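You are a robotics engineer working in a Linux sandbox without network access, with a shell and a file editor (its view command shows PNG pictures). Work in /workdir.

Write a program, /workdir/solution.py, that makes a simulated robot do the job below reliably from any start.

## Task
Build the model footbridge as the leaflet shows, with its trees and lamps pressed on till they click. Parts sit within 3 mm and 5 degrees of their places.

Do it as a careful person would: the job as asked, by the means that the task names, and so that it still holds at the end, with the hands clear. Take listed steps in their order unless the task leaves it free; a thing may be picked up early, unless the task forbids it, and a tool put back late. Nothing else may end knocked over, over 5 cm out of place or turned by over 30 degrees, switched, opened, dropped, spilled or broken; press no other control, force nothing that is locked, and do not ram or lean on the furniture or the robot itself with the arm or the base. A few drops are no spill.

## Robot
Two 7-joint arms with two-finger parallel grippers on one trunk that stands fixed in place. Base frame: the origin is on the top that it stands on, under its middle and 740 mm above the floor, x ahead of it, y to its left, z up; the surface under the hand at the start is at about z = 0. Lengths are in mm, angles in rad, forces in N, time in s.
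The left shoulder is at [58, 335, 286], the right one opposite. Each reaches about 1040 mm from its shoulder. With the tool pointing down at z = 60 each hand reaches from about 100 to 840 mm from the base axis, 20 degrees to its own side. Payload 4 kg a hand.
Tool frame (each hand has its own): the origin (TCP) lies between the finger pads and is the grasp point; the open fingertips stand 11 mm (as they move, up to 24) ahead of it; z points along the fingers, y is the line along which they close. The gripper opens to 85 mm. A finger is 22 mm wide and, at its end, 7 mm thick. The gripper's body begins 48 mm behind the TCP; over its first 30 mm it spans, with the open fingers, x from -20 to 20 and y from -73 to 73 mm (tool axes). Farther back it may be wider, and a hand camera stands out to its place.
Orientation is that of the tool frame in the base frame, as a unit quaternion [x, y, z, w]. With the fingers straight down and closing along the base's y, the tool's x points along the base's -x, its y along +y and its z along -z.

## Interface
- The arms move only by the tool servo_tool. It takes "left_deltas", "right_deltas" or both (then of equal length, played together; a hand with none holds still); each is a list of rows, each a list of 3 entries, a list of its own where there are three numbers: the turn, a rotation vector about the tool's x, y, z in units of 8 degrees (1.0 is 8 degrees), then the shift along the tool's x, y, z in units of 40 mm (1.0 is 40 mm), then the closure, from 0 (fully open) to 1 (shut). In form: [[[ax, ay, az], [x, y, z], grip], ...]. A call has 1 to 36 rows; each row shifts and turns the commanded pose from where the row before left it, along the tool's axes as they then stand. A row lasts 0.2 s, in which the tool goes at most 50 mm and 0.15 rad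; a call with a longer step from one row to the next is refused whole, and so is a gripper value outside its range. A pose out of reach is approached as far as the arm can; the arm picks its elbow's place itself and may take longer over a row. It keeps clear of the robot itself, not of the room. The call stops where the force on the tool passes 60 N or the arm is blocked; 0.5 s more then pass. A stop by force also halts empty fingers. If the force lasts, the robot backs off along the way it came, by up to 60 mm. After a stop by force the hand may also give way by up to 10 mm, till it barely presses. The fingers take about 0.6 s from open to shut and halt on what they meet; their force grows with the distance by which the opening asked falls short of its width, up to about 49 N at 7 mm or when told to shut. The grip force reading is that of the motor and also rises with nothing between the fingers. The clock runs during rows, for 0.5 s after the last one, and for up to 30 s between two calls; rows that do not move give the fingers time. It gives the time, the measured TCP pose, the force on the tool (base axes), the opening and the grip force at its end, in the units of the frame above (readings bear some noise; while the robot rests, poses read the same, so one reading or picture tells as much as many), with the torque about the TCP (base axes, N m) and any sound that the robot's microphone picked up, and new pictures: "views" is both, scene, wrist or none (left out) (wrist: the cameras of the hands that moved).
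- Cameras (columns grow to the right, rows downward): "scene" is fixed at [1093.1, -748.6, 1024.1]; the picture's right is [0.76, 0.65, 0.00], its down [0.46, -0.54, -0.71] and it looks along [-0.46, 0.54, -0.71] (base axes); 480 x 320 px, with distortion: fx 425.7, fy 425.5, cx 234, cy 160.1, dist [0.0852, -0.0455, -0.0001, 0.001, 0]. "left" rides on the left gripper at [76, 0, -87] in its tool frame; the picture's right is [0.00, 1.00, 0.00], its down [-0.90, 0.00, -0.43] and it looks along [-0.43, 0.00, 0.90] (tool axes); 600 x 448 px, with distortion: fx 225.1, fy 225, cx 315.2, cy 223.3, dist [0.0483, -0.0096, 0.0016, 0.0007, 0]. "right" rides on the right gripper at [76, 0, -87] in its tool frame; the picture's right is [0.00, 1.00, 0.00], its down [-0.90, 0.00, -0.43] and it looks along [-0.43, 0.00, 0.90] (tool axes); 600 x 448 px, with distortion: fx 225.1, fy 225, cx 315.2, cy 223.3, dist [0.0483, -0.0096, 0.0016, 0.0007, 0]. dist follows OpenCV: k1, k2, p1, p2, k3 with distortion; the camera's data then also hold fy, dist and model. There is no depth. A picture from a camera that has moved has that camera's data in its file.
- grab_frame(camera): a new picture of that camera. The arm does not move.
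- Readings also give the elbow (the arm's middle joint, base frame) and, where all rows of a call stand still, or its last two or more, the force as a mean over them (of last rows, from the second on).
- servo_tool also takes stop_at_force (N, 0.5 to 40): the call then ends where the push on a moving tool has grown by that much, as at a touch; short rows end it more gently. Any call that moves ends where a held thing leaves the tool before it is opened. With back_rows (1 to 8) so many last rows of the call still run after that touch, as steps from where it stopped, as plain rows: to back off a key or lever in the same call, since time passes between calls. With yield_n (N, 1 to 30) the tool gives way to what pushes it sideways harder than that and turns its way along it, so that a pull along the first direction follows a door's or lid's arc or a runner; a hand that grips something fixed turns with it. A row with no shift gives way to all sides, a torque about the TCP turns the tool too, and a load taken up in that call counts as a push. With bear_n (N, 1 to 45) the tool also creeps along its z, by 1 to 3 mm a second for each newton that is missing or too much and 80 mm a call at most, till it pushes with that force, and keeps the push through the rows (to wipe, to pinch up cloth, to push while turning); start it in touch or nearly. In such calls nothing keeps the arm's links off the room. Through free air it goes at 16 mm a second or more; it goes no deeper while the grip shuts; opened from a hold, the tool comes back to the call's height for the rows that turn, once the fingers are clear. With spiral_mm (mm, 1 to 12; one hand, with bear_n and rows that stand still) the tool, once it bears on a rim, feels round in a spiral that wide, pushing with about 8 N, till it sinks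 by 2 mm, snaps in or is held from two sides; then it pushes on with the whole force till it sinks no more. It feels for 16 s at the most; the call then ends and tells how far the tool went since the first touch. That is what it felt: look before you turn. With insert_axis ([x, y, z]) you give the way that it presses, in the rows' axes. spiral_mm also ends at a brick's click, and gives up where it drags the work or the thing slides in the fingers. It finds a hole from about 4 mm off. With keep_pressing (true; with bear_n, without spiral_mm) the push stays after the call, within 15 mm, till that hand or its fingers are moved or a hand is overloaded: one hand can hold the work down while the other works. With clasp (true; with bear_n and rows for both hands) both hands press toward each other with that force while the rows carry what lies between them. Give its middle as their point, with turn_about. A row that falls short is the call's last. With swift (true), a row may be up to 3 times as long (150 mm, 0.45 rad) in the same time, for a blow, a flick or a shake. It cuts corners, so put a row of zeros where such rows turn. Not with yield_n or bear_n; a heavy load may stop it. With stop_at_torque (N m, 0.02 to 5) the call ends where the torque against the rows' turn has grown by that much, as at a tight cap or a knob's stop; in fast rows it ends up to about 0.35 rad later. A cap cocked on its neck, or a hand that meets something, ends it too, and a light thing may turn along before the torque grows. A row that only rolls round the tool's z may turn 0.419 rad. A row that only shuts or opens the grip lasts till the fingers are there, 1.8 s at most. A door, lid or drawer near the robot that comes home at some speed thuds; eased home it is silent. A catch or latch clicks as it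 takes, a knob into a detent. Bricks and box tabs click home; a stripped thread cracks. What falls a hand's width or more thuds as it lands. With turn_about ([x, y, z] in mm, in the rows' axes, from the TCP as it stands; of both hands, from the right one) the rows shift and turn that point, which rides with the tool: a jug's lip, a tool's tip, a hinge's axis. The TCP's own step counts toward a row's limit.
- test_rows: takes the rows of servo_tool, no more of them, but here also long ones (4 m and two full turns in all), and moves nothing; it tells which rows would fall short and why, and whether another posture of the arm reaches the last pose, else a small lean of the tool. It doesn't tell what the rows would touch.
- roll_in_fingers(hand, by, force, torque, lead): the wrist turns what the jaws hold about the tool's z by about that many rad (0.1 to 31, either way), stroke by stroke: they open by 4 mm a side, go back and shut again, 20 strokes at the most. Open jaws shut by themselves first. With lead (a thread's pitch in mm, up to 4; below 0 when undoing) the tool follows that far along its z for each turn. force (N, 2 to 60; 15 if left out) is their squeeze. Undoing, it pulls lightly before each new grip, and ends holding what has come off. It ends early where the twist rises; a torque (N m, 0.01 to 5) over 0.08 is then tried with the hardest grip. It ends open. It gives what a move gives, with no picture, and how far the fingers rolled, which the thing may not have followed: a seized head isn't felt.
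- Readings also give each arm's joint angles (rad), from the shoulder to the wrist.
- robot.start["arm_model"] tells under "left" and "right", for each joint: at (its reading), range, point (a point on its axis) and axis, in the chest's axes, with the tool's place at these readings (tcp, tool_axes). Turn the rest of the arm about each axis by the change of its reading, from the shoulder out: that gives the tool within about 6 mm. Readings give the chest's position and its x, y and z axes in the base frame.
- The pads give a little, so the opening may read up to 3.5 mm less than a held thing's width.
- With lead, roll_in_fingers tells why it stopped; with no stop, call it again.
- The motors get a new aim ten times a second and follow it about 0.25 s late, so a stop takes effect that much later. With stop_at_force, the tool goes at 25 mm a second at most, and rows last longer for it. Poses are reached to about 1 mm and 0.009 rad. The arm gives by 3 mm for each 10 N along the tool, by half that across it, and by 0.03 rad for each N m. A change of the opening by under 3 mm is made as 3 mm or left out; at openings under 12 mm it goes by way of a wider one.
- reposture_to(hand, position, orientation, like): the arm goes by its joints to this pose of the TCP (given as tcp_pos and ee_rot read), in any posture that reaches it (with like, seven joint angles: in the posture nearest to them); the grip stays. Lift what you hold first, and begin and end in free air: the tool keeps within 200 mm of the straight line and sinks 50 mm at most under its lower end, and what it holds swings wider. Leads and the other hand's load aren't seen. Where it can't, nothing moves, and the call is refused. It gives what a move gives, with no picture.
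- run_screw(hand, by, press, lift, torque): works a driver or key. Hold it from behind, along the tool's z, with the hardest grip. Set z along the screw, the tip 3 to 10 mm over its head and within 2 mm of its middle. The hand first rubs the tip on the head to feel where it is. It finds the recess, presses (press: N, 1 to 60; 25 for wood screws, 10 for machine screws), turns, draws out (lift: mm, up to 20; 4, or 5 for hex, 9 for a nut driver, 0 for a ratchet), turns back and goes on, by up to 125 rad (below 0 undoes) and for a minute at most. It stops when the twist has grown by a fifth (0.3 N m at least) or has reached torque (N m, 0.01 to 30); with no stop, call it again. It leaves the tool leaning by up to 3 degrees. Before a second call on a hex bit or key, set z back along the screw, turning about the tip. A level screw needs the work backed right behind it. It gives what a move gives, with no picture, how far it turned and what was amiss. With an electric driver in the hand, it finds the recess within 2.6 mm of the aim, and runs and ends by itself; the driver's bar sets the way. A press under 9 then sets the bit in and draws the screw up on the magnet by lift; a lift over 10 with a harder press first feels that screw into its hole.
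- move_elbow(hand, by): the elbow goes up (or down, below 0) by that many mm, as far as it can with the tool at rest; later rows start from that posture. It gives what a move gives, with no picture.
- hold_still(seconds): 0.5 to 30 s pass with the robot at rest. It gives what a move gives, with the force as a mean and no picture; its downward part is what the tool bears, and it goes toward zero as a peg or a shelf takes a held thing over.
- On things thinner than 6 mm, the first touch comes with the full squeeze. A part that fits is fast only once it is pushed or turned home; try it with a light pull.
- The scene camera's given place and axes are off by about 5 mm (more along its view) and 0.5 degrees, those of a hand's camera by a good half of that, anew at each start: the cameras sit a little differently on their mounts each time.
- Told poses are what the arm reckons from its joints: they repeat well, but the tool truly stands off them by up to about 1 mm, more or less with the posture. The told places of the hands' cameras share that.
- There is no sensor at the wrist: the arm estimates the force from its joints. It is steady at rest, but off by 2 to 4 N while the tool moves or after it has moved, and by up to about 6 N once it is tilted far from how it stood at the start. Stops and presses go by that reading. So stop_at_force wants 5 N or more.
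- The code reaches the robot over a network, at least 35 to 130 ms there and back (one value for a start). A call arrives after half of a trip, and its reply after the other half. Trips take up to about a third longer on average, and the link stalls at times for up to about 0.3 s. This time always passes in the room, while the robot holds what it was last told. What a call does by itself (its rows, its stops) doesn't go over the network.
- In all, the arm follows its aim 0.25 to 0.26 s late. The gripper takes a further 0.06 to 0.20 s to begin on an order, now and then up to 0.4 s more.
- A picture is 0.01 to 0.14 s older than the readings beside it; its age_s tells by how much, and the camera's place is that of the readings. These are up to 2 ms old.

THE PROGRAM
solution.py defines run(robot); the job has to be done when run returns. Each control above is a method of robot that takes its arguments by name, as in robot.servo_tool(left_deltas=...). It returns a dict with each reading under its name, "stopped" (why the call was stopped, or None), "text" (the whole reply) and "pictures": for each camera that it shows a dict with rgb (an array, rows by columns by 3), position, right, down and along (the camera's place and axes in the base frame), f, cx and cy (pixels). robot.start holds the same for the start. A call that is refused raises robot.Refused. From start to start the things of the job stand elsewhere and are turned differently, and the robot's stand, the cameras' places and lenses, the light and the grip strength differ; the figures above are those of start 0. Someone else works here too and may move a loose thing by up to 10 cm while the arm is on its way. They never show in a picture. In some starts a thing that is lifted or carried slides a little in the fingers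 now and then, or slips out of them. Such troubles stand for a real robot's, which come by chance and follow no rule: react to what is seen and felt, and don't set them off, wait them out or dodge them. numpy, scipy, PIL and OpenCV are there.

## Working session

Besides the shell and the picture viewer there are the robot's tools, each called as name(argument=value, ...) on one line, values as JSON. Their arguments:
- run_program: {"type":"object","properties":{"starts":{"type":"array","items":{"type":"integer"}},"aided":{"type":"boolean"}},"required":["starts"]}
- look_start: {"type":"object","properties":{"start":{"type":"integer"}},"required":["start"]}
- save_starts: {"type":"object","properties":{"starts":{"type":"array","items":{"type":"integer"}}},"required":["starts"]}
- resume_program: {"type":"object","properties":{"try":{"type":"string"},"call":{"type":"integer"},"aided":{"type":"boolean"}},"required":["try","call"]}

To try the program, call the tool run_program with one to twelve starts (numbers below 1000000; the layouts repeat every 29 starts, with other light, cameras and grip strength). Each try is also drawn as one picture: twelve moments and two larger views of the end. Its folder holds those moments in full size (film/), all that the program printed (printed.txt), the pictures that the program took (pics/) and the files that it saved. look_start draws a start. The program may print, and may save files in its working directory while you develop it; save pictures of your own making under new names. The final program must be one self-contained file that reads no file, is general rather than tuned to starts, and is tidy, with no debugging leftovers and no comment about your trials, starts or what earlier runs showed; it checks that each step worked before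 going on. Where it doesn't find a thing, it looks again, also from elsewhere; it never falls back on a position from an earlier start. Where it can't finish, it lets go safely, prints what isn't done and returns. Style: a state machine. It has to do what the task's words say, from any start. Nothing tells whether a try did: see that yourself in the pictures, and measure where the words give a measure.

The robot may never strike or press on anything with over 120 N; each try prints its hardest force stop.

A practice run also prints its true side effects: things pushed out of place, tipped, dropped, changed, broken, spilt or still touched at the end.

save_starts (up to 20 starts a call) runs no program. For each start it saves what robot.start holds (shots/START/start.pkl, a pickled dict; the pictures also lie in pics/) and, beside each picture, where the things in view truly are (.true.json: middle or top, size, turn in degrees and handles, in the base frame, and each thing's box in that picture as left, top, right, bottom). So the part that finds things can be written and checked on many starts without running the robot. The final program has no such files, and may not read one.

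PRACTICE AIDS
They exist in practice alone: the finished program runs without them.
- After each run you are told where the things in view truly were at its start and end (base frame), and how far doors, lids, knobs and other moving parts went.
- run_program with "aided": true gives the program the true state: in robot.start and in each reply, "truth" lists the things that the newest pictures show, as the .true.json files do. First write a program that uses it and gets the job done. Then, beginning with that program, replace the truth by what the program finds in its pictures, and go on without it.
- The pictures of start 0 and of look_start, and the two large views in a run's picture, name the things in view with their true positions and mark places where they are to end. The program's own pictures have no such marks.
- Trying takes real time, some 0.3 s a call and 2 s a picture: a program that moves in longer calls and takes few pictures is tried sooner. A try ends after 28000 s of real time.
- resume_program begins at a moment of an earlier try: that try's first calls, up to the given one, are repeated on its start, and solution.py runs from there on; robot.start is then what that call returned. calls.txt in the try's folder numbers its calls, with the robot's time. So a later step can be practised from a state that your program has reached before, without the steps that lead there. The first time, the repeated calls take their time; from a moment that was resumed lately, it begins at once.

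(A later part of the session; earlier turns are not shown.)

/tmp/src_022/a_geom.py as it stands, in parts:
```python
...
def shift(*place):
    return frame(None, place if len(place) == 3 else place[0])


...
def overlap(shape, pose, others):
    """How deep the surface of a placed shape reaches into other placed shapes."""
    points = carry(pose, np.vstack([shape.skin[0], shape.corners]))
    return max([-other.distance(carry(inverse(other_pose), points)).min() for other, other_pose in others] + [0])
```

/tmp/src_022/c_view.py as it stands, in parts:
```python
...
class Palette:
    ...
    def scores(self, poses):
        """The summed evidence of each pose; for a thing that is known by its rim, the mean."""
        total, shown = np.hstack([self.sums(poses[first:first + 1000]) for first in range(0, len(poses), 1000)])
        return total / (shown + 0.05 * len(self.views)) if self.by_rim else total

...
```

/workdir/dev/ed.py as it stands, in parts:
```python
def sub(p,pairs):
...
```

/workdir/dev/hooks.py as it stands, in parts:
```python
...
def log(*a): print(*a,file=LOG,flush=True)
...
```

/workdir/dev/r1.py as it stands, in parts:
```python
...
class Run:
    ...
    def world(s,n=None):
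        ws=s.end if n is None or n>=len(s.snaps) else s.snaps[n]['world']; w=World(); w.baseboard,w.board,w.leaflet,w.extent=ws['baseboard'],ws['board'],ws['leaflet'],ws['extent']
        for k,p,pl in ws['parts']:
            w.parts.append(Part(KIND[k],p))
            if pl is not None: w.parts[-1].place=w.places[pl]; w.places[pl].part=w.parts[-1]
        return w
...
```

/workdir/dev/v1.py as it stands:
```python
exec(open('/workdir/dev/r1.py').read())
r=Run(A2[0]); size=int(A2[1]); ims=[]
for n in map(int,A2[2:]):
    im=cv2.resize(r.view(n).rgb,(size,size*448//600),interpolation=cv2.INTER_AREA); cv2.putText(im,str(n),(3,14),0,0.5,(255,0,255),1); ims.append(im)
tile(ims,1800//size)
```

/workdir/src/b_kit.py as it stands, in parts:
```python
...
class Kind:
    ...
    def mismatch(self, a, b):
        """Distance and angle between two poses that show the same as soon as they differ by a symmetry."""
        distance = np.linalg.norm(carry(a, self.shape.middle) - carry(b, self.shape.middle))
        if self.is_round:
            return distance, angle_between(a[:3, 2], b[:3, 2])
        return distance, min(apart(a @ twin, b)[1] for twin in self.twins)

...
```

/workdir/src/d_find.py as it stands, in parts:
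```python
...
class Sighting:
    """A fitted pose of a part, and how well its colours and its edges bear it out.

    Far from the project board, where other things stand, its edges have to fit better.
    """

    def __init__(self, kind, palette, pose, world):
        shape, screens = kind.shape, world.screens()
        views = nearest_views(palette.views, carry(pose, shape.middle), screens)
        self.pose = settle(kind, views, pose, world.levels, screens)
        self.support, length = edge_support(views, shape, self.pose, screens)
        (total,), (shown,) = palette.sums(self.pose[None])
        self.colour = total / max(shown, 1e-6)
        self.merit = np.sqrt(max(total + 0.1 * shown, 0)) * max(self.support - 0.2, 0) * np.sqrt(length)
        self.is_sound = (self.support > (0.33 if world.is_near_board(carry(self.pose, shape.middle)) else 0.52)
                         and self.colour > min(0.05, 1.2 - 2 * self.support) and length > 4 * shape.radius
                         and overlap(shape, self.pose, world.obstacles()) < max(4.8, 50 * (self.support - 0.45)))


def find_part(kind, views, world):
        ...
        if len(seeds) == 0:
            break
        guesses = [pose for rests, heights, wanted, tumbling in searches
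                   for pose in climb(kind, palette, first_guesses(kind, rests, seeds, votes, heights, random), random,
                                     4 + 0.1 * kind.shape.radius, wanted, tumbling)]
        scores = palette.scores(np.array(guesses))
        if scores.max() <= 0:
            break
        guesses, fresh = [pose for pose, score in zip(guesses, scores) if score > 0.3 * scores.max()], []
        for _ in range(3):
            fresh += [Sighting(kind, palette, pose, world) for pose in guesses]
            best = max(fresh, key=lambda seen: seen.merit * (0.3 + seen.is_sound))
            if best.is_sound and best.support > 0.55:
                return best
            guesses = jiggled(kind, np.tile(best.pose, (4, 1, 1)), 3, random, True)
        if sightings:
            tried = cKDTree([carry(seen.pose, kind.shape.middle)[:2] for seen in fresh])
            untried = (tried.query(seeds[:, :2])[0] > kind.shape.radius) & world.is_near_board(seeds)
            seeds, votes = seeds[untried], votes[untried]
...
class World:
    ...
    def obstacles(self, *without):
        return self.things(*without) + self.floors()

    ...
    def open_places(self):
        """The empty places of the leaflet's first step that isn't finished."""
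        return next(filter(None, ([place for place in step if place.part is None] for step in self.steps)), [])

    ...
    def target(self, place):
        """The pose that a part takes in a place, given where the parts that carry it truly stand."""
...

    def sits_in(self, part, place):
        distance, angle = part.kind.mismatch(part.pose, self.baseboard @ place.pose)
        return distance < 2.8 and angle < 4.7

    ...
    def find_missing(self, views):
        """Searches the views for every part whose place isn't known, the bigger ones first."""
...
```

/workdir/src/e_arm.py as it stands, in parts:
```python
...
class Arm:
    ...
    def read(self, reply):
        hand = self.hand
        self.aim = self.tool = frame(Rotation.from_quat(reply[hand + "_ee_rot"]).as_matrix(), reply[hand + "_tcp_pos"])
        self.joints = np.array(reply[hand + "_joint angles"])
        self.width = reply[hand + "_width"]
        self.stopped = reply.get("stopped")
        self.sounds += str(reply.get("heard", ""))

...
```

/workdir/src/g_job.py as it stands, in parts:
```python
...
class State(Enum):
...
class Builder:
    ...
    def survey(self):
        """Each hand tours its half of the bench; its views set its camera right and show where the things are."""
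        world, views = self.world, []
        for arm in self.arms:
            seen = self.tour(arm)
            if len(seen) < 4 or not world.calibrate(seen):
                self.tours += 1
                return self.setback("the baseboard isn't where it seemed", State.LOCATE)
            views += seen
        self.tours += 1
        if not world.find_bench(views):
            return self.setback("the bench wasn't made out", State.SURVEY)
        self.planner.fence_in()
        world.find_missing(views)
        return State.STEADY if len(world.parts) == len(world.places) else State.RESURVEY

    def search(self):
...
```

run_program(starts=[87,88,89,90,91,92,98])

```text
start 87: the program ran to its end; ended at 1516 s after 773 calls; force stops 0; side effects: none; picture: runs/025_start87/film.png
truly, at the start (base frame, mm): bridge baseboard middle [455.0, -70.0, 25.0], turned 90.0 degrees; bridge deck middle [610.0, -70.0, 20.0], turned 90.0 degrees; bridge pier middle [506.0, 213.0, 36.0], turned -174.0 degrees; bridge stair middle [311.0, 221.0, 17.0], turned 60.0 degrees; bridge truss middle [505.0, -380.0, 55.0], turned -180.0 degrees; bridge pier middle [519.0, 297.0, 36.0], turned 95.0 degrees; bridge stair middle [399.0, 366.0, 31.0], turned 45.0 degrees; bridge truss middle [505.0, -435.0, 55.0], turned -180.0 degrees; cross beam middle [673.0, -346.0, 17.0], turned -24.0 degrees; cross beam middle [405.0, -334.0, 17.0], turned 140.0 degrees; cross beam middle [531.0, -298.0, 17.0], turned 94.0 degrees; model street lamp middle [625.0, 105.0, 54.0], turned 90.0 degrees; model tree middle [459.0, 194.0, 27.0], turned 166.0 degrees; model street lamp middle [625.0, 160.0, 54.0], turned 90.0 degrees; model tree middle [549.0, 355.0, 17.0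], turned 95.0 degrees; bridge project board middle [525.0, -70.0, 11.0], turned 90.0 degrees
truly, at the end (base frame, mm): bridge baseboard middle [455.0, -70.0, 25.0], turned 90.0 degrees; bridge deck middle [455.0, -69.0, 72.0], turned 90.0 degrees; bridge pier middle [455.0, -175.0, 52.0], turned 90.0 degrees; bridge stair middle [456.0, -227.0, 54.0], turned 90.0 degrees; bridge truss middle [477.0, -69.0, 111.0], turned 90.0 degrees; bridge pier middle [455.0, 35.0, 52.0], turned 90.0 degrees; bridge stair middle [454.0, 87.0, 54.0], turned -90.0 degrees; bridge truss middle [433.0, -69.0, 111.0], turned -90.0 degrees; cross beam middle [455.0, 1.0, 149.0], turned 90.0 degrees; cross beam middle [456.0, -69.0, 149.0], turned -90.0 degrees; cross beam middle [456.0, -138.0, 149.0], turned 90.0 degrees; model street lamp middle [508.0, 100.0, 70.0], turned 93.0 degrees; model tree middle [402.0, 90.0, 73.0], turned -101.0 degrees; model street lamp middle [508.0, -240.0, 70.0], turned 90.0 degrees; model tree middle [402.0, -230.0, 73.0], turned 81.0 degrees; orange t-shirt middle [180.0, -544.0, 39.0], its own corners (two of the hem, then the upper outer ends) [[185.0, -463.0, 6.0], [203.0, -539.0, 5.0], [82.0, -560.0, 5.0], [253.0, -483.0, 7.0]], the middle of its top edge [128.0, -636.0, 6.0], 17% lying open
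dropped pier [476. 123. 115.]
Setback: the pier slipped out
Setback: things have moved
Setback: the stair slid in the fingers
dropped stair [ 581. -176.   98.]
Setback: the stair slipped out
Setback: the stair slid in the fingers
Setback: the stair slipped out
Setback: the stair slid in the fingers
dropped truss [ 480. -309.  178.]
Setback: the truss slipped out
Setback: the truss is hemmed in
dropped cross beam [ 408. -331.  109.]
Setback: the cross beam slipped out
Setback: the truss is hemmed in
Setback: no truss is to be had
Setback: the truss slid in the fingers
Setback: the cross beam slid in the fingers
dropped tree [404. 194. 127.]
Setback: the tree slipped out
dropped lamp [508. 100.  95.]
Setback: the lamp slipped out
The footbridge is built.
views 169 calls 470 cpu 320

start 88: the program ran to its end; ended at 439 s after 206 calls; force stops 3, the hardest at 65 N; side effects: none; picture: runs/025_start88/film.png
truly, at the start (base frame, mm): bridge baseboard middle [405.0, -120.0, 25.0], turned 90.0 degrees; bridge deck middle [564.0, -92.0, 20.0], turned -89.0 degrees; bridge pier middle [464.0, 152.0, 36.0], turned -78.0 degrees; bridge stair middle [550.0, 320.0, 26.0], turned -68.0 degrees; bridge truss middle [455.0, -430.0, 55.0], turned -180.0 degrees; bridge pier middle [496.0, 242.0, 36.0], turned 2.0 degrees; bridge stair middle [347.0, 230.0, 38.0], turned 107.0 degrees; bridge truss middle [455.0, -485.0, 55.0], turned -180.0 degrees; cross beam middle [600.0, -345.0, 17.0], turned -178.0 degrees; cross beam middle [500.0, -236.0, 17.0], turned 6.0 degrees; cross beam middle [346.0, -376.0, 17.0], turned -42.0 degrees; model street lamp middle [575.0, 55.0, 54.0], turned 90.0 degrees; model tree middle [419.0, 212.0, 27.0],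 turned -138.0 degrees; model street lamp middle [575.0, 110.0, 54.0], turned 90.0 degrees; model tree middle [414.0, 409.0, 15.0], turned 106.0 degrees; bridge leaflet middle [177.0, -40.0, 133.0], turned 91.0 degrees
truly, at the end (base frame, mm): bridge baseboard middle [406.0, -120.0, 25.0], turned 90.0 degrees; bridge deck middle [564.0, -92.0, 20.0], turned -89.0 degrees; bridge pier middle [406.0, -15.0, 52.0], turned -90.0 degrees; bridge stair middle [550.0, 320.0, 26.0], turned -68.0 degrees; bridge truss middle [455.0, -430.0, 55.0], turned -180.0 degrees; bridge pier middle [297.0, -2.0, 32.0], turned -84.0 degrees; bridge stair middle [347.0, 230.0, 38.0], turned 107.0 degrees; bridge truss middle [455.0, -485.0, 55.0], turned -180.0 degrees; cross beam middle [600.0, -345.0, 17.0], turned -178.0 degrees; cross beam middle [500.0, -236.0, 17.0], turned 6.0 degrees; cross beam middle [346.0, -376.0, 17.0], turned -42.0 degrees; model street lamp middle [575.0, 55.0, 54.0], turned 90.0 degrees; model tree middle [417.0, 214.0, 27.0], turned 133.0 degrees; model street lamp middle [575.0, 110.0, 54.0], turned 90.0 degrees; model tree middle [414.0, 409.0, 15.0], turned 106.0 degrees; orange t-shirt middle [130.0, -594.0, 39.0], its own corners (two of the hem, then the upper outer ends) [[135.0, -513.0, 6.0], [153.0, -589.0, 5.0], [32.0, -610.0, 5.0], [203.0, -533.0, 7.0]], the middle of its top edge [78.0, -686.0, 6.0], 17% lying open
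dropped pier [405. -16.  76.]
Setback: the pier slipped out
Setback: the pier stood on a rim
Setback: the pier slid in the fingers
Setback: the pier slid in the fingers
Setback: the pier stood on a rim
Setback: the pier stood on a rim
Setback: the way was blocked
Setback: the way was blocked
Setback: the way was blocked
Setback: the pier slid in the fingers
Setback: the pier stood on a rim
Setback: the pier slid in the fingers
Setback: the pier stood on a rim
Setback: the pier stood on a rim
Not in place: pier, pier, deck, stair, stair, truss, truss, cross beam, cross beam, cross beam, tree, tree, lamp, lamp
views 46 calls 117 cpu 100

start 89: the program ran to its end; ended at 1197 s after 510 calls; force stops 0; side effects: none; picture: runs/025_start89/film.png
truly, at the start (base frame, mm): bridge baseboard middle [455.0, -70.0, 25.0], turned 90.0 degrees; bridge deck middle [580.0, -142.0, 20.0], turned 94.0 degrees; bridge pier middle [510.0, 201.0, 36.0], turned -130.0 degrees; bridge stair middle [452.0, 267.0, 38.0], turned -11.0 degrees; bridge truss middle [505.0, -380.0, 55.0], turned -180.0 degrees; bridge pier middle [563.0, 283.0, 36.0], turned 56.0 degrees; bridge stair middle [681.0, 288.0, 38.0], turned -103.0 degrees; bridge truss middle [505.0, -435.0, 55.0], turned -180.0 degrees; cross beam middle [481.0, -317.0, 17.0], turned -75.0 degrees; cross beam middle [669.0, -358.0, 17.0], turned -154.0 degrees; cross beam middle [672.0, -193.0, 17.0], turned -164.0 degrees; model street lamp middle [625.0, 105.0, 54.0], turned 90.0 degrees; model tree middle [377.0, 326.0, 27.0], turned 81.0 degrees; model street lamp middle [625.0, 160.0, 54.0], turned 90.0 degrees; model tree middle [371.0, 182.0, 27.0], turned 104.0 degrees; bridge project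 board middle [525.0, -70.0, 11.0], turned 90.0 degrees
truly, at the end (base frame, mm): bridge baseboard middle [455.0, -70.0, 25.0], turned 90.0 degrees; bridge deck middle [455.0, -69.0, 72.0], turned 90.0 degrees; bridge pier middle [455.0, 35.0, 52.0], turned 90.0 degrees; bridge stair middle [455.0, 87.0, 54.0], turned -90.0 degrees; bridge truss middle [505.0, -380.0, 55.0], turned -180.0 degrees; bridge pier middle [455.0, -174.0, 52.0], turned -90.0 degrees; bridge stair middle [688.0, 188.0, 16.0], turned 14.0 degrees; bridge truss middle [505.0, -435.0, 55.0], turned -180.0 degrees; cross beam middle [481.0, -317.0, 17.0], turned -75.0 degrees; cross beam middle [669.0, -358.0, 17.0], turned -154.0 degrees; cross beam middle [672.0, -193.0, 17.0], turned -164.0 degrees; model street lamp middle [578.0, 26.0, 54.0], turned 91.0 degrees; model tree middle [374.0, 327.0, 27.0], turned 170.0 degrees; model street lamp middle [473.0, 191.0, 21.0], turned -180.0 degrees; model tree middle [369.0, 182.0, 27.0], turned -166.0 degrees; orange t-shirt middle [180.0, -544.0, 39.0], its own corners (two of the hem, then the upper outer ends) [[185.0, -463.0, 6.0], [203.0, -539.0, 5.0], [82.0, -560.0, 5.0], [253.0, -483.0, 7.0]], the middle of its top edge [128.0, -636.0, 6.0], 17% lying open
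dropped deck [ 549. -124.  113.]
Setback: the deck slipped out
Setback: no deck is to be had
Setback: things have moved
dropped stair [636. 167. 161.]
Setback: the stair slipped out
Setback: the stair is hemmed in
Setback: no stair is to be had
Setback: the stair is hemmed in
dropped lamp [579.  26.  72.]
Setback: the lamp slipped out
Setback: the stair is hemmed in
Setback: no stair is to be had
Setback: no stair is to be had
Setback: no stair is to be had
Setback: no stair is to be had
Setback: no stair is to be had
Setback: no stair is to be had
Setback: no stair is to be had
Setback: no stair is to be had
Not in place: stair, truss, truss, cross beam, cross beam, cross beam, tree, tree, lamp, lamp
views 127 calls 253 cpu 493

start 90: the program ran to its end; ended at 1182 s after 694 calls; force stops 0; side effects: none; picture: runs/025_start90/film.png
truly, at the start (base frame, mm): bridge baseboard middle [455.0, -70.0, 25.0], turned 90.0 degrees; bridge deck middle [610.0, -70.0, 20.0], turned 90.0 degrees; bridge pier middle [493.0, 209.0, 36.0], turned -77.0 degrees; bridge stair middle [399.0, 333.0, 38.0], turned -54.0 degrees; bridge truss middle [505.0, -380.0, 55.0], turned -180.0 degrees; bridge pier middle [482.0, 286.0, 36.0], turned -168.0 degrees; bridge stair middle [465.0, 366.0, 26.0], turned -84.0 degrees; bridge truss middle [505.0, -435.0, 55.0], turned -180.0 degrees; cross beam middle [550.0, -190.0, 17.0], turned 4.0 degrees; cross beam middle [679.0, -314.0, 17.0], turned 60.0 degrees; cross beam middle [599.0, -300.0, 17.0], turned -96.0 degrees; model street lamp middle [625.0, 105.0, 54.0], turned 90.0 degrees; model tree middle [657.0, 314.0, 27.0], turned 147.0 degrees; model street lamp middle [625.0, 160.0, 54.0], turned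 90.0 degrees; model tree middle [371.0, 260.0, 27.0], turned 96.0 degrees; bridge leaflet middle [200.0, -24.0, 133.0], turned 81.0 degrees
truly, at the end (base frame, mm): bridge baseboard middle [455.0, -70.0, 25.0], turned 90.0 degrees; bridge deck middle [456.0, -70.0, 72.0], turned 90.0 degrees; bridge pier middle [455.0, 36.0, 52.0], turned -90.0 degrees; bridge stair middle [455.0, -227.0, 54.0], turned 90.0 degrees; bridge truss middle [478.0, -69.0, 111.0], turned -90.0 degrees; bridge pier middle [455.0, -174.0, 52.0], turned 90.0 degrees; bridge stair middle [455.0, 87.0, 54.0], turned -90.0 degrees; bridge truss middle [434.0, -69.0, 111.0], turned -90.0 degrees; cross beam middle [456.0, 1.0, 149.0], turned 90.0 degrees; cross beam middle [455.0, -140.0, 149.0], turned 90.0 degrees; cross beam middle [456.0, -69.0, 149.0], turned -90.0 degrees; model street lamp middle [508.0, 100.0, 70.0], turned 90.0 degrees; model tree middle [402.0, 90.0, 73.0], turned 77.0 degrees; model street lamp middle [507.0, -240.0, 70.0], turned -118.0 degrees; model tree middle [401.0, -230.0, 73.0], turned -68.0 degrees; orange t-shirt middle [180.0, -544.0, 39.0], its own corners (two of the hem, then the upper outer ends) [[185.0, -463.0, 6.0], [203.0, -539.0, 5.0], [82.0, -560.0, 5.0], [253.0, -483.0, 7.0]], the middle of its top edge [127.0, -636.0, 6.0], 17% lying open
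dropped stair [409. 293. 146.]
Setback: the stair slipped out
dropped cross beam [ 579. -267.  200.]
Setback: the cross beam slipped out
Setback: the way was blocked
Setback: the tree wasn't reached
dropped lamp [509. 100.  94.]
Setback: the lamp slipped out
The footbridge is built.
views 132 calls 392 cpu 196

start 91: the program ran to its end; ended at 2027 s after 1056 calls; force stops 0; side effects: none; picture: runs/025_start91/film.png
truly, at the start (base frame, mm): bridge baseboard middle [412.0, -20.0, 25.0], turned 90.0 degrees; bridge deck middle [598.0, -48.0, 20.0], turned -104.0 degrees; bridge pier middle [525.0, 195.0, 36.0], turned 90.0 degrees; bridge stair middle [484.0, 321.0, 38.0], turned 81.0 degrees; bridge truss middle [505.0, -380.0, 55.0], turned -180.0 degrees; bridge pier middle [562.0, 279.0, 36.0], turned 118.0 degrees; bridge stair middle [417.0, 375.0, 26.0], turned 10.0 degrees; bridge truss middle [505.0, -435.0, 55.0], turned -180.0 degrees; cross beam middle [470.0, -325.0, 17.0], turned -69.0 degrees; cross beam middle [618.0, -277.0, 17.0], turned -105.0 degrees; cross beam middle [673.0, -370.0, 17.0], turned 4.0 degrees; model street lamp middle [625.0, 105.0, 54.0], turned 90.0 degrees; model tree middle [371.0, 244.0, 27.0], turned -107.0 degrees; model street lamp middle [625.0, 160.0, 54.0], turned 90.0 degrees; model tree middle [544.0, 351.0, 18.0], turned 65.0 degrees; bridge project board middle [525.0, -70.0, 11.0], turned 90.0 degrees
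truly, at the end (base frame, mm): bridge baseboard middle [429.0, -28.0, 25.0], turned 94.0 degrees; bridge deck middle [429.0, -28.0, 72.0], turned -86.0 degrees; bridge pier middle [422.0, 77.0, 52.0], turned 94.0 degrees; bridge stair middle [439.0, -185.0, 54.0], turned 94.0 degrees; bridge truss middle [407.0, -29.0, 111.0], turned -86.0 degrees; bridge pier middle [436.0, -133.0, 52.0], turned 94.0 degrees; bridge stair middle [418.0, 128.0, 54.0], turned -87.0 degrees; bridge truss middle [452.0, -26.0, 111.0], turned -86.0 degrees; cross beam middle [430.0, -27.0, 149.0], turned -86.0 degrees; cross beam middle [435.0, -97.0, 149.0], turned -86.0 degrees; cross beam middle [424.0, 42.0, 149.0], turned 94.0 degrees; model street lamp middle [470.0, 145.0, 70.0], turned 83.0 degrees; model tree middle [365.0, 128.0, 73.0], turned 126.0 degrees; model street lamp middle [493.0, -194.0, 70.0], turned 78.0 degrees; model tree middle [387.0, -191.0, 73.0], turned 79.0 degrees; orange t-shirt middle [180.0, -544.0, 39.0], its own corners (two of the hem, then the upper outer ends) [[185.0, -463.0, 6.0], [203.0, -539.0, 5.0], [82.0, -560.0, 5.0], [253.0, -483.0, 7.0]], the middle of its top edge [128.0, -636.0, 6.0], 17% lying open
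dropped pier [422.  77.  99.]
Setback: the pier slipped out
dropped deck [428. -28. 127.]
Setback: the deck slipped out
Setback: no deck is to be had
Setback: no deck is to be had
Setback: no deck is to be had
Setback: no deck is to be had
Setback: no deck is to be had
Setback: no deck is to be had
Setback: no deck is to be had
dropped stair [418. 367. 146.]
Setback: the stair slipped out
dropped truss [ 464. -266.  179.]
Setback: the truss slipped out
dropped cross beam [ 457. -249.  199.]
Setback: the cross beam slipped out
Setback: the cross beam stood on a rim
dropped tree [373. 245. 130.]
Setback: the tree slipped out
Setback: the tree slid in the fingers
dropped lamp [470. 146. 117.]
Setback: the lamp slipped out
Setback: the lamp slid in the fingers
The footbridge is built.
views 255 calls 564 cpu 524

start 92: the program ran to its end; ended at 983 s after 435 calls; force stops 0; side effects: none; picture: runs/025_start92/film.png
truly, at the start (base frame, mm): bridge baseboard middle [446.0, -67.0, 25.0], turned 89.0 degrees; bridge deck middle [601.0, -69.0, 20.0], turned 89.0 degrees; bridge pier middle [519.0, 197.0, 36.0], turned 89.0 degrees; bridge stair middle [330.0, 295.0, 32.0], turned -143.0 degrees; bridge truss middle [492.0, -378.0, 55.0], turned 179.0 degrees; bridge pier middle [550.0, 259.0, 36.0], turned 137.0 degrees; bridge stair middle [458.0, 362.0, 32.0], turned -126.0 degrees; bridge truss middle [492.0, -433.0, 55.0], turned 179.0 degrees; cross beam middle [669.0, -188.0, 17.0], turned -28.0 degrees; cross beam middle [618.0, -244.0, 17.0], turned -81.0 degrees; cross beam middle [504.0, -315.0, 17.0], turned 147.0 degrees; model street lamp middle [618.0, 106.0, 54.0], turned 89.0 degrees; model tree middle [579.0, 370.0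, 15.0], turned 44.0 degrees; model street lamp middle [619.0, 161.0, 54.0], turned 89.0 degrees; model tree middle [641.0, 322.0, 27.0], turned 113.0 degrees; bridge project board middle [516.0, -68.0, 11.0], turned 89.0 degrees
truly, at the end (base frame, mm): bridge baseboard middle [446.0, -67.0, 25.0], turned 89.0 degrees; bridge deck middle [538.0, -68.0, 29.0], turned 91.0 degrees; bridge pier middle [445.0, -172.0, 52.0], turned 89.0 degrees; bridge stair middle [330.0, 295.0, 32.0], turned -143.0 degrees; bridge truss middle [492.0, -378.0, 55.0], turned 179.0 degrees; bridge pier middle [447.0, 37.0, 52.0], turned 89.0 degrees; bridge stair middle [458.0, 362.0, 32.0], turned -126.0 degrees; bridge truss middle [492.0, -433.0, 55.0], turned 179.0 degrees; cross beam middle [629.0, -244.0, 17.0], turned -91.0 degrees; cross beam middle [628.0, -319.0, 17.0], turned 119.0 degrees; cross beam middle [504.0, -315.0, 17.0], turned 147.0 degrees; model street lamp middle [594.0, 216.0, 21.0], turned 135.0 degrees; model tree middle [579.0, 370.0, 15.0], turned 45.0 degrees; model street lamp middle [619.0, 161.0, 54.0], turned 89.0 degrees; model tree middle [641.0, 322.0, 27.0], turned 113.0 degrees; orange t-shirt middle [180.0, -544.0, 39.0], its own corners (two of the hem, then the upper outer ends) [[185.0, -463.0, 6.0], [203.0, -539.0, 5.0], [82.0, -560.0, 5.0], [253.0, -483.0, 7.0]], the middle of its top edge [128.0, -636.0, 6.0], 17% lying open
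dropped pier [469. -50. 144.]
Setback: the pier slipped out
Setback: no pier is to be had
dropped deck [485. -68. 128.]
Setback: the deck slipped out
Setback: the deck is hemmed in
dropped cross beam [ 623. -282.   79.]
Setback: the cross beam slipped out
Setback: the deck is hemmed in
dropped lamp [556. 179.  92.]
Setback: the lamp slipped out
Setback: the deck is hemmed in
Setback: no deck is to be had
Setback: the deck is hemmed in
Setback: no deck is to be had
Setback: the deck is hemmed in
Setback: no deck is to be had
Setback: the deck is hemmed in
Setback: no deck is to be had
Setback: the deck is hemmed in
Not in place: deck, stair, stair, truss, truss, cross beam, cross beam, cross beam, tree, tree, lamp, lamp
views 103 calls 230 cpu 382

start 98: the program ran to its end; ended at 1797 s after 870 calls; force stops 0; side effects: none; picture: runs/025_start98/film.png
truly, at the start (base frame, mm): bridge baseboard middle [371.0, -11.0, 25.0], turned 135.0 degrees; bridge deck middle [481.0, 99.0, 20.0], turned 135.0 degrees; bridge pier middle [233.0, 226.0, 36.0], turned 135.0 degrees; bridge stair middle [115.0, 79.0, 32.0], turned 51.0 degrees; bridge truss middle [626.0, -194.0, 55.0], turned -135.0 degrees; bridge pier middle [157.0, 296.0, 36.0], turned -113.0 degrees; bridge stair middle [1.0, 230.0, 30.0], turned -91.0 degrees; bridge truss middle [665.0, -233.0, 55.0], turned -135.0 degrees; cross beam middle [654.0, 6.0, 17.0], turned 58.0 degrees; cross beam middle [704.0, -55.0, 17.0], turned 43.0 degrees; cross beam middle [498.0, -235.0, 17.0], turned -128.0 degrees; model street lamp middle [368.0, 233.0, 54.0], turned 135.0 degrees; model tree middle [314.0, 350.0, 27.0], turned -122.0 degrees; model street lamp middle [329.0, 272.0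, 54.0], turned 135.0 degrees; model tree middle [201.0, 348.0, 27.0], turned -85.0 degrees; bridge project board middle [421.0, 39.0, 11.0], turned 135.0 degrees
truly, at the end (base frame, mm): bridge baseboard middle [371.0, -11.0, 25.0], turned 135.0 degrees; bridge deck middle [370.0, -11.0, 72.0], turned 135.0 degrees; bridge pier middle [444.0, -85.0, 52.0], turned -45.0 degrees; bridge stair middle [482.0, -122.0, 54.0], turned 135.0 degrees; bridge truss middle [355.0, -27.0, 111.0], turned -45.0 degrees; bridge pier middle [296.0, 63.0, 52.0], turned -45.0 degrees; bridge stair middle [260.0, 100.0, 54.0], turned -45.0 degrees; bridge truss middle [386.0, 5.0, 111.0], turned -45.0 degrees; cross beam middle [321.0, 39.0, 149.0], turned 136.0 degrees; cross beam middle [420.0, -61.0, 149.0], turned 135.0 degrees; cross beam middle [370.0, -11.0, 149.0], turned -44.0 degrees; model street lamp middle [528.0, -94.0, 70.0], turned 135.0 degrees; model tree middle [220.0, 65.0, 73.0], turned 3.0 degrees; model street lamp middle [288.0, 147.0, 70.0], turned 134.0 degrees; model tree middle [446.0, -162.0, 73.0], turned 129.0 degrees; orange t-shirt middle [512.0, -540.0, 39.0], its own corners (two of the hem, then the upper outer ends) [[458.0, -480.0, 6.0], [525.0, -521.0, 5.0], [454.0, -621.0, 5.0], [521.0, -446.0, 7.0]], the middle of its top edge [540.0, -642.0, 6.0], 17% lying open
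dropped pier [265. 144.  99.]
Setback: the pier slipped out
dropped deck [371. -11.  98.]
Setback: the deck slipped out
Setback: no deck is to be had
Setback: the deck stood on a rim
dropped stair [220.  92. 145.]
Setback: the stair slipped out
Setback: things have moved
dropped truss [ 601. -179.  163.]
Setback: the truss slipped out
dropped cross beam [586.  13. 199.]
Setback: the cross beam slipped out
dropped tree [263. 281. 135.]
Setback: the tree slipped out
dropped lamp [301. 189. 117.]
Setback: the lamp slipped out
The footbridge is built.
views 182 calls 526 cpu 716
```

```bash
cd /workdir && cat > dev/ev.sh <<'E'
#!/bin/bash
# ev.sh run kind from count: the events of a run
grep -n "SETBACK\|  plan\|DRAG\|FORGET\|part $2\|limit\|NO DRIVE\|DROPPED\|CANT\|blocked\|refit $2" /workdir/runs/$1/log.txt | sed 's/\[ */[/g; s/ *\]/]/g; s/  */ /g; s/\. / /g; s/\.\]/]/g; s/tcp in part/tcp/; s/stopped in row \([0-9]*\) ([a-z]* hand)/row\1/; s/(the readings.*//' | cut -c1-170 | tail -n +${3:-1} | head -${4:-40}
E
chmod +x dev/ev.sh; dev/ev.sh 025_start88 pier 1 26
```

```text
51: part pier [464.2 151.3 36.1] [0 -0 101.8] 0.63 c0.70
52: part pier [496.3 241.5 36.1] [-0 0 -178.4] 0.67 c0.60
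67: plan pier [464 151 36] left place 0 cost 8 width 30 open 48/38 lean 0/0 cam -168/180 tcp [0 0 36.74]
87: DROPPED pier 6 6 [404.53 -15.81 75.94]
89: FORGET pier [405 -16 76]
90: SETBACK the pier slipped out
104: part pier [496.3 241.5 36.1] [-0 0 -178.4] 0.67 c0.60
116: plan pier [496 242 36] left place 0 cost 9 width 30 open 48/38 lean 0/0 cam -88/180 tcp [0 0 36.74]
145: SETBACK the pier stood on a rim
151: SETBACK the pier slid in the fingers
160: SETBACK the pier slid in the fingers
174: SETBACK the pier stood on a rim
180: t256.2 l tcp[404.5 -13.7 106.2] w30.0 g43 F[-2 2 1] off [2.14 0.43 44.41] 0.29 row3: the force on the tool passed its limit at 64 N 
185: SETBACK the pier stood on a rim
188: t278.4 l tcp[404.2 2.9 99.8] w30.0 g42 F[-2 1 -0] row3: the force on the tool passed its limit at 62 N 
189: NO DRIVE left [438 141.9 91.5] e[179.7 1.7 -179.7] [0.31 0.76 -0.75 1.71 0.66 0.92 1.78] {}
190: SETBACK the way was blocked
208: refit pier [262.8 -32.9 -16] e[-0.4 -0.7 0.3] support 0.7
210: plan pier [438 142 36] left place 0 cost 8 width 30 open 48/38 lean 1/0 cam 0/-0 tcp [0 0 36.74]
229: NO DRIVE left [405.4 -15.7 111.4] e[179.7 0.2 -0.2] [0.75 0.62 -0.05 1.62 0.03 0.9 -0.81] {}
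230: SETBACK the way was blocked
234: NO DRIVE left [438.7 142.2 95.1] e[179.7 0.2 -0.2] [0.43 0.58 -0.02 1.9 0.02 0.67 -0.46] {}
235: SETBACK the way was blocked
244: SETBACK the pier slid in the fingers
261: refit pier [263.3 -33.6 -16.2] e[0.3 -0.3 -0.6] support 0.76
263: plan pier [439 142 36] right place 0 cost 10 width 30 open 48/38 lean 1/0 cam 179/180 tcp [0 0 36.74]
```

```bash
cd /workdir && sed -n 87,146p runs/025_start88/log.txt | grep "view" | tr '\n' ' '; python dev/v1.py 025_start88 450 22 23 24 25 26 27 28 29
```

```text
  view 22 right   view 23 right   view 24 right   view 25 right   view 26 left   view 27 left   view 28 left 
```

View /workdir/pics/a.png

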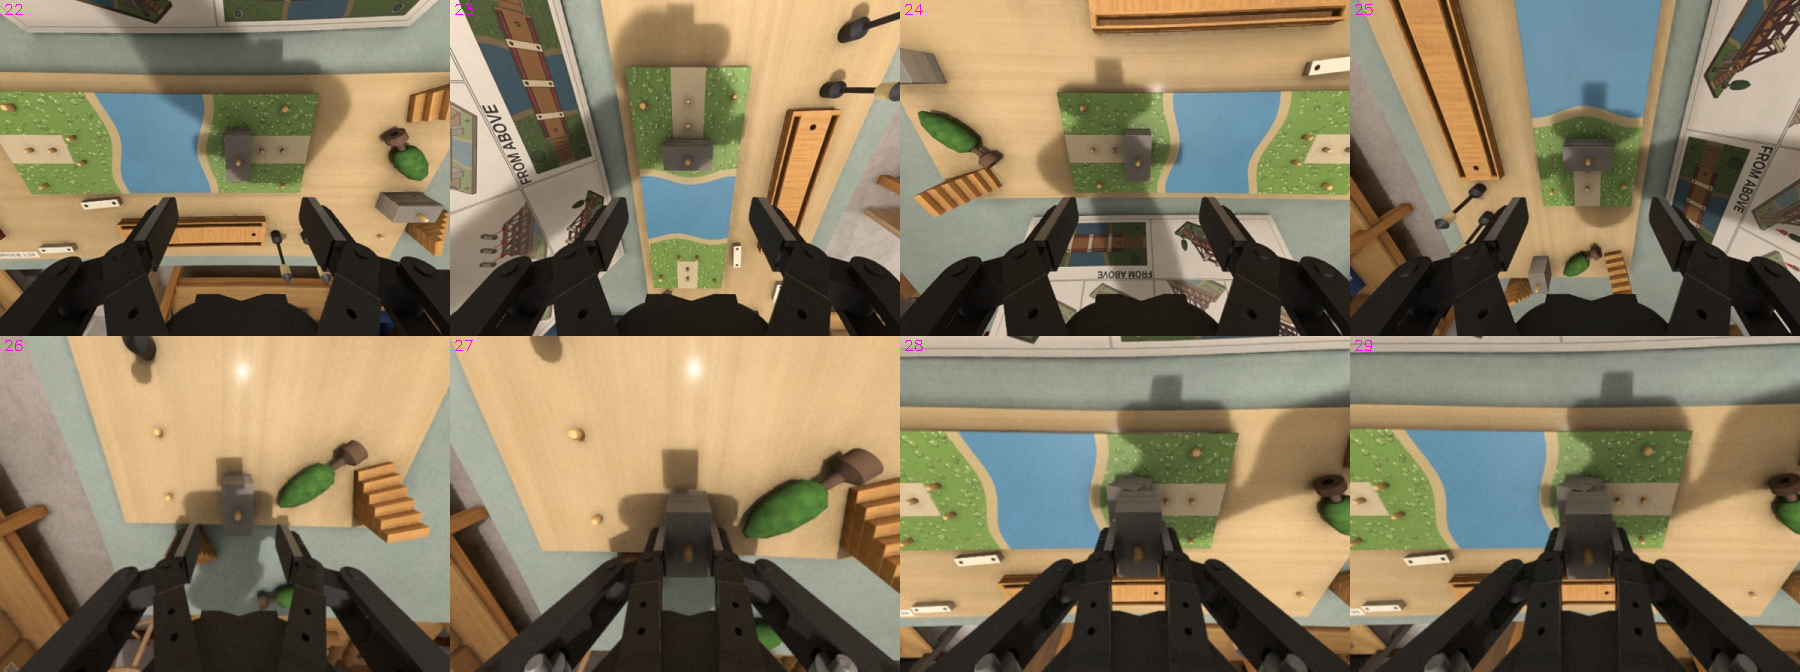

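```bash
cd /workdir && python dev/s7.py 025_start88 pier 22-25 | cut -c1-150 | sed -n 2,4p; dev/ev.sh 025_start89 stair 14 34 | grep -v FORGET; echo; dev/ev.sh 025_start92 deck 8 50 | grep -v FORGET | head -24
```

```text
 guess [411.  -9.  36.] [0. 0. 1.] -> [411.  -9.  36.] [-0.  0.  1.] s0.13 c0.07 m0.0 False overlaps [(16, np.float64(6.8))] 18
 guess [412.  -6.  24.] [0. 0. 1.] -> [412.  -8.  24.] [ 0. -0.  1.] s0.13 c0.03 m0.0 False overlaps [(15, np.float64(5.9)), (16, np.float64(6.9))] 18
 guess [408. -10.  36.] [0. 0. 1.] -> [409. -10.  36.] [-0.  0.  1.] s0.17 c0.06 m0.0 False overlaps [(16, np.float64(6.8))] 18
252: SETBACK no deck is to be had
264: part stair [452.1 267.1 37.5] [0 0 -10.7] 0.58 c0.96
265: part stair [681.1 287.8 37.5] [0 0 -102.9] 0.67 c0.89
275: plan deck [583 -125 20] right place 2 cost 18 width 58 open 76/66 lean 0/0 cam -93/-90 tcp [0 0 22.07]
320: plan stair [452 267 38] left place 3 cost 24 width 34 open 52/42 lean 0/0 cam 169/90 tcp [14 0 41.38]
331: SETBACK things have moved
344: part stair [451.7 267 37.5] [-0 -0 -10.6] 0.58 c0.96
345: part stair [681.1 287.8 37.5] [0 0 -102.9] 0.67 c0.89
354: plan stair [452 267 37] left place 3 cost 24 width 34 open 52/42 lean 0/0 cam 169/90 tcp [14 0 41.38]
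390: refit stair [157.4 -0.2 0.2] e[0.1 -0.1 -179.5] support 0.64
392: plan stair [681 288 38] left place 4 cost 27 width 34 open 52/42 lean 0/0 cam 77/-90 tcp [14 0 41.38]
411: DROPPED stair 8 26 [635.8 166.76 160.92]
414: SETBACK the stair slipped out
434: part stair [688.6 188.4 15.6] [-179.6 -23.8 13.3] 0.70 c0.93
456: part stair [688.6 188.4 15.6] [-179.6 -23.8 13.3] 0.70 c0.93
462: plan! lamp [577 148 21] left place [542.2 198.4 21] e[119.8 -90 0] cost 32 width 16 open 34/24 lean 0/0 cam 18/120 tcp [18.45 -0 76]
463: SETBACK the stair is hemmed in
501: SETBACK no stair is to be had
521: part stair [687.8 188.1 15.3] [-179.8 -22.5 13.4] 0.76 c0.90
526: plan! lamp [625 105 54] left place [578.1 27 12] e[0 0 89.8] cost 21 width 16 open 34/24 lean 0/0 cam -90/-90 tcp [0 0 89.45]
527: SETBACK the stair is hemmed in
546: DROPPED lamp 6 6 [578.89 25.51 72.26]
549: SETBACK the lamp slipped out
568: part stair [687.8 188.1 15.3] [-179.8 -22.5 13.4] 0.76 c0.90
574: plan! lamp [563 162 21] left place [473.2 233.9 21] e[89.8 -90 0] cost 29 width 16 open 34/24 lean 1/0 cam 120/90 tcp [18.45 -0 76]
575: SETBACK the stair is hemmed in
614: SETBACK no stair is to be had

158: SETBACK no pier is to be had
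200: part deck [601.5 -69 19.5] [0 0 89.3] 0.75 c0.91
218: plan pier [456 -54 52] right place 1 cost 8 width 30 open 48/38 lean 0/0 cam 172/179 tcp [0 0 36.74]
260: plan deck [602 -69 20] right place 2 cost 18 width 58 open 76/66 lean 0/0 cam -91/-91 tcp [0 0 22.07]
280: DROPPED deck 5 7 [484.54 -67.74 127.6]
283: SETBACK the deck slipped out
305: part deck [538.5 -67.4 28.7] [162.8 0.5 -89.1] 0.73 c0.98
311: plan! cross beam [618 -244 17] right place [628.1 -319.1 12.1] e[0 0 179.5] cost 46 width 58 open 76/66 lean 0/0 cam 99/-1 tcp [0 0 21.57]
312: SETBACK the deck is hemmed in
331: DROPPED cross beam 7 15 [623.25 -281.59 79.5]
334: SETBACK the cross beam slipped out
354: part deck [538.5 -67.4 28.7] [162.8 0.5 -89.1] 0.73 c0.98
360: plan! lamp [618 105 54] left place [556.8 178.5 12] e[0 0 89.5] cost 28 width 16 open 34/24 lean 0/0 cam -91/-91 tcp [0 0 89.45]
361: SETBACK the deck is hemmed in
380: DROPPED lamp 5 6 [556.01 178.72 92.38]
383: SETBACK the lamp slipped out
403: part deck [538.5 -67.4 28.7] [162.8 0.5 -89.1] 0.73 c0.98
410: plan! cross beam [623 -282 16] right place [628.1 -319.1 12.1] e[0 0 119.5] cost 47 width 58 open 76/66 lean 0/0 cam 49/-61 tcp [0 0 21.57]
411: SETBACK the deck is hemmed in
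449: SETBACK no deck is to be had
470: part deck [538.5 -67.5 28.7] [162.9 0.5 -89.1] 0.69 c0.97
476: plan! cross beam [669 -188 17] right place [629.1 -229.1 12] e[0 0 89.5] cost 54 width 58 open 76/66 lean 0/0 cam -28/-91 tcp [0 0 21.57]
477: SETBACK the deck is hemmed in
516: SETBACK no deck is to be had
```

```bash
cd /workdir && python - <<'E'
exec(open('/workdir/dev/ed.py').read())
sub('src/d_find.py',[('''                         and overlap(shape, self.pose, world.obstacles()) < max(4.8, 50 * (self.support - 0.45)))
''','''                         and (any(np.less(kind.mismatch(self.pose, goal), (11, 15)).all() for goal in world.goals(kind))
                              or overlap(shape, self.pose, world.obstacles()) < max(4.8, 50 * (self.support - 0.45))))
'''),
('''    Far from the project board, where other things stand, its edges have to fit better.
''','''    Far from the project board, where other things stand, its edges have to fit better. Only on its own pegs or in
    its slot may it reach into something.
'''),
('''        guesses, fresh = [pose for pose, score in zip(guesses, scores) if score > 0.3 * scores.max()], []
''','''        guesses, fresh = [pose for pose, score in zip(guesses, scores) if score > 0.3 * scores.max()], []
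        guesses += [shift(0, 0, high) @ goal for goal in world.goals(kind) for high in (0, 4, 9) if not sightings]
'''),
('''    def sits_in(self''','''    def goals(self, kind):
        return [self.target(place) for place in self.open_places() if place.kind is kind]

    def sits_in(self''')])
sub('src/g_job.py',[('''        world.find_missing(views)
        return State.CHOOSE
''','''        world.find_missing(views)
        return State.CHOOSE if len(world.parts) == len(world.places) else State.RESURVEY
''')])
E
python dev/s7.py 025_start88 pier 22-25 | cut -c1-150 | grep -v "m0.0"; grep -n "view\|DROPPED deck" runs/025_start91/log.txt | grep -A4 "DROPPED" | tr '\n' ' ';  grep -n "view\|DROPPED deck" runs/025_start98/log.txt | grep -A4 "DROPPED" | tr '\n' ' '; cat dev/k1.py; python dev/p4.py 025_start89:120 | cut -c1-900
```

```text
[0.0, 12.0, 12.0, 12.0, 28.0]
 guess [405. -16.  52.] [-0.  0.  1.] -> [405. -16.  52.] [-0.  0.  1.] s0.58 c0.01 m3.9 False overlaps [] 18
 guess [405. -16.  56.] [-0.  0.  1.] -> [405. -16.  52.] [-0.  0.  1.] s0.58 c0.01 m3.9 False overlaps [] 18
 guess [405. -16.  61.] [-0.  0.  1.] -> [405. -16.  52.] [-0.  0.  1.] s0.58 c0.01 m3.9 False overlaps [] 18
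 guess [406. -15.  52.] [-0.  0.  1.] -> [405. -16.  52.] [-0.  0.  1.] s0.58 c0.01 m3.9 False overlaps [] 18
 guess [404. -13.  52.] [-0.  0.  1.] -> [405. -16.  52.] [-0.  0.  1.] s0.58 c0.01 m3.9 False overlaps [] 18
 guess [403. -13.  52.] [-0.  0.  1.] -> [405. -16.  52.] [-0.  0.  1.] s0.58 c0.01 m3.9 False overlaps [] 18
 guess [402. -14.  51.] [0.04 0.01 1.  ] -> [405. -16.  52.] [-0.  0.  1.] s0.58 c0.01 m3.9 False overlaps [] 18
 guess [406. -11.  52.] [-0.  0.  1.] -> [405. -11.  52.] [-0.  0.  1.] s0.26 c-0.02 m0.5 False overlaps [] 18
 guess [405. -15.  53.] [-0.01 -0.01  1.  ] -> [405. -16.  52.] [-0.  0.  1.] s0.58 c0.01 m3.9 False overlaps [] 18
 guess [406.  -7.  43.] [-0.02  1.    0.  ] -> [404.  -7.  43.] [-0.01  1.   -0.  ] s0.30 c-0.02 m0.9 False overlaps [] 18
 guess [419. -15.  41.] [ 1.   -0.09  0.  ] -> [421. -16.  41.] [ 1.   -0.01  0.  ] s0.21 c-0.00 m0.1 False overlaps [(16, np.float64(6.6))] 18
 guess [415. -10.  38.] [ 0.94 -0.04 -0.34] -> [415. -10.  36.] [ 0.96  0.01 -0.27] s0.22 c0.13 m0.3 False overlaps [(15, np.float64(5.6)), (16, np.fl
 guess [408.  -4.  35.] [0.22 0.97 0.1 ] -> [409.  -4.  36.] [0.29 0.95 0.13] s0.22 c0.07 m0.2 False overlaps [(15, np.float64(6.0)), (16, np.float64(
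 guess [404.  -8.  43.] [-0.97  0.05  0.25] -> [403.  -8.  42.] [-0.97 -0.05  0.25] s0.25 c0.12 m0.8 False overlaps [(15, np.float64(5.7)), (16, np.fl
 guess [406.  -6.  43.] [-0.09  1.   -0.  ] -> [404.  -7.  43.] [-0.02  1.   -0.  ] s0.30 c-0.03 m0.9 False overlaps [] 18
 guess [407.  -7.  43.] [ 0.08  1.   -0.  ] -> [405.  -7.  47.] [ 0.    1.   -0.02] s0.41 c-0.01 m2.1 False overlaps [] 18
 guess [405.  -8.  43.] [ 0.01  1.   -0.  ] -> [404.  -7.  43.] [-0.01  1.   -0.  ] s0.30 c-0.01 m1.0 False overlaps [] 18
 guess [404.  -6.  44.] [ 0.03  1.   -0.03] -> [404.  -7.  47.] [-0.    1.   -0.02] s0.42 c-0.01 m2.1 False overlaps [] 18
 guess [405.  -5.  49.] [-0.04  1.    0.05] -> [405.  -6.  49.] [-0.01  1.    0.05] s0.37 c-0.01 m1.7 False overlaps [] 18
 guess [404.  -5.  48.] [-0.08  0.99 -0.09] -> [404.  -7.  47.] [-0.01  1.   -0.08] s0.42 c-0.01 m2.3 False overlaps [] 18
 guess [404.  -3.  47.] [ 0.09  1.   -0.02] -> [405.  -7.  48.] [ 0.    1.   -0.06] s0.40 c-0.01 m1.9 False overlaps [] 18
 guess [404.  -6.  46.] [ 0.01  1.   -0.05] -> [404.  -7.  47.] [-0.    1.   -0.02] s0.42 c-0.01 m2.1 False overlaps [] 18
found None
237:  DROPPED deck 6 7 [428.43 -28.17 127.  ] 243:  view 41 right 245:  view 42 right 247:  view 43 right 249:  view 44 right 290:  DROPPED deck 7 7 [370.67 -10.63  98.18] 297:  view 45 right 299:  view 46 right 301:  view 47 right 303:  view 48 right # k1.py run view kinds...: can each kind be built in from each of its rests?
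exec(open('/workdir/dev/p4.py').read())
r,w0,arms,pl=setup(A2[0],int(A2[1])); rng=np.random.default_rng(1)
for name in A2[2:]:
    kind=[k for n,k in KIND.items() if name in n][0]
    for i,rest in enumerate(kind.rests):
        for trial in range(3):
            w=copy.copy(w0); w.steps=leaflet_steps(); w.places=[p for s in w.steps for p in s]; w.parts=[]
            for p in itertools.takewhile(lambda p:p.kind is not kind,w.places):
                p.part=Part(p.kind,w.baseboard@p.pose); p.part.place=p; w.parts.append(p.part)
            while True:
                pose=w.board@shift(rng.uniform(-380,380),rng.uniform(-140,140),0)@turn(Z,rng.uniform(0,360))@shift(-carry(rest,kind.shape.middle)*[1,1,0]-kind.lowest(rest)*Z)@rest
                if gap(kind.shape,shift(0,0,1)@pose,w.obstacles(),5)>0.9 and gap(kind.shape,pose,[(BASEBOARD.shape,w.baseboard)],20)>15: break
            part=Part(kind,pose); w.parts.append(part); pl.world=w; t0=time.time(); steps=[]
            where='%s %s'%(part.middle.round(),round(heading(pose[:3,0]+0.01*pose[:3,2])))
            for n in range(4):
                j=pl.next_transfer(w.open_places(),QUICK) or pl.next_transfer(w.open_places(),PATIENT)
                if not j: steps.append('NONE'); break
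                steps.append('%s w%d %.0f/%.0f'%(j.arm.hand[0],j.grasp.width,lean(part.pose@inverse(j.held)),lean(j.goal(w)@inverse(j.held))))
                if j.place: break
                part.pose=j.end
            print(kind.name,'rest',i,where,' > '.join(steps),'%.0fs'%(time.time()-t0),flush=True)
None 6s
```

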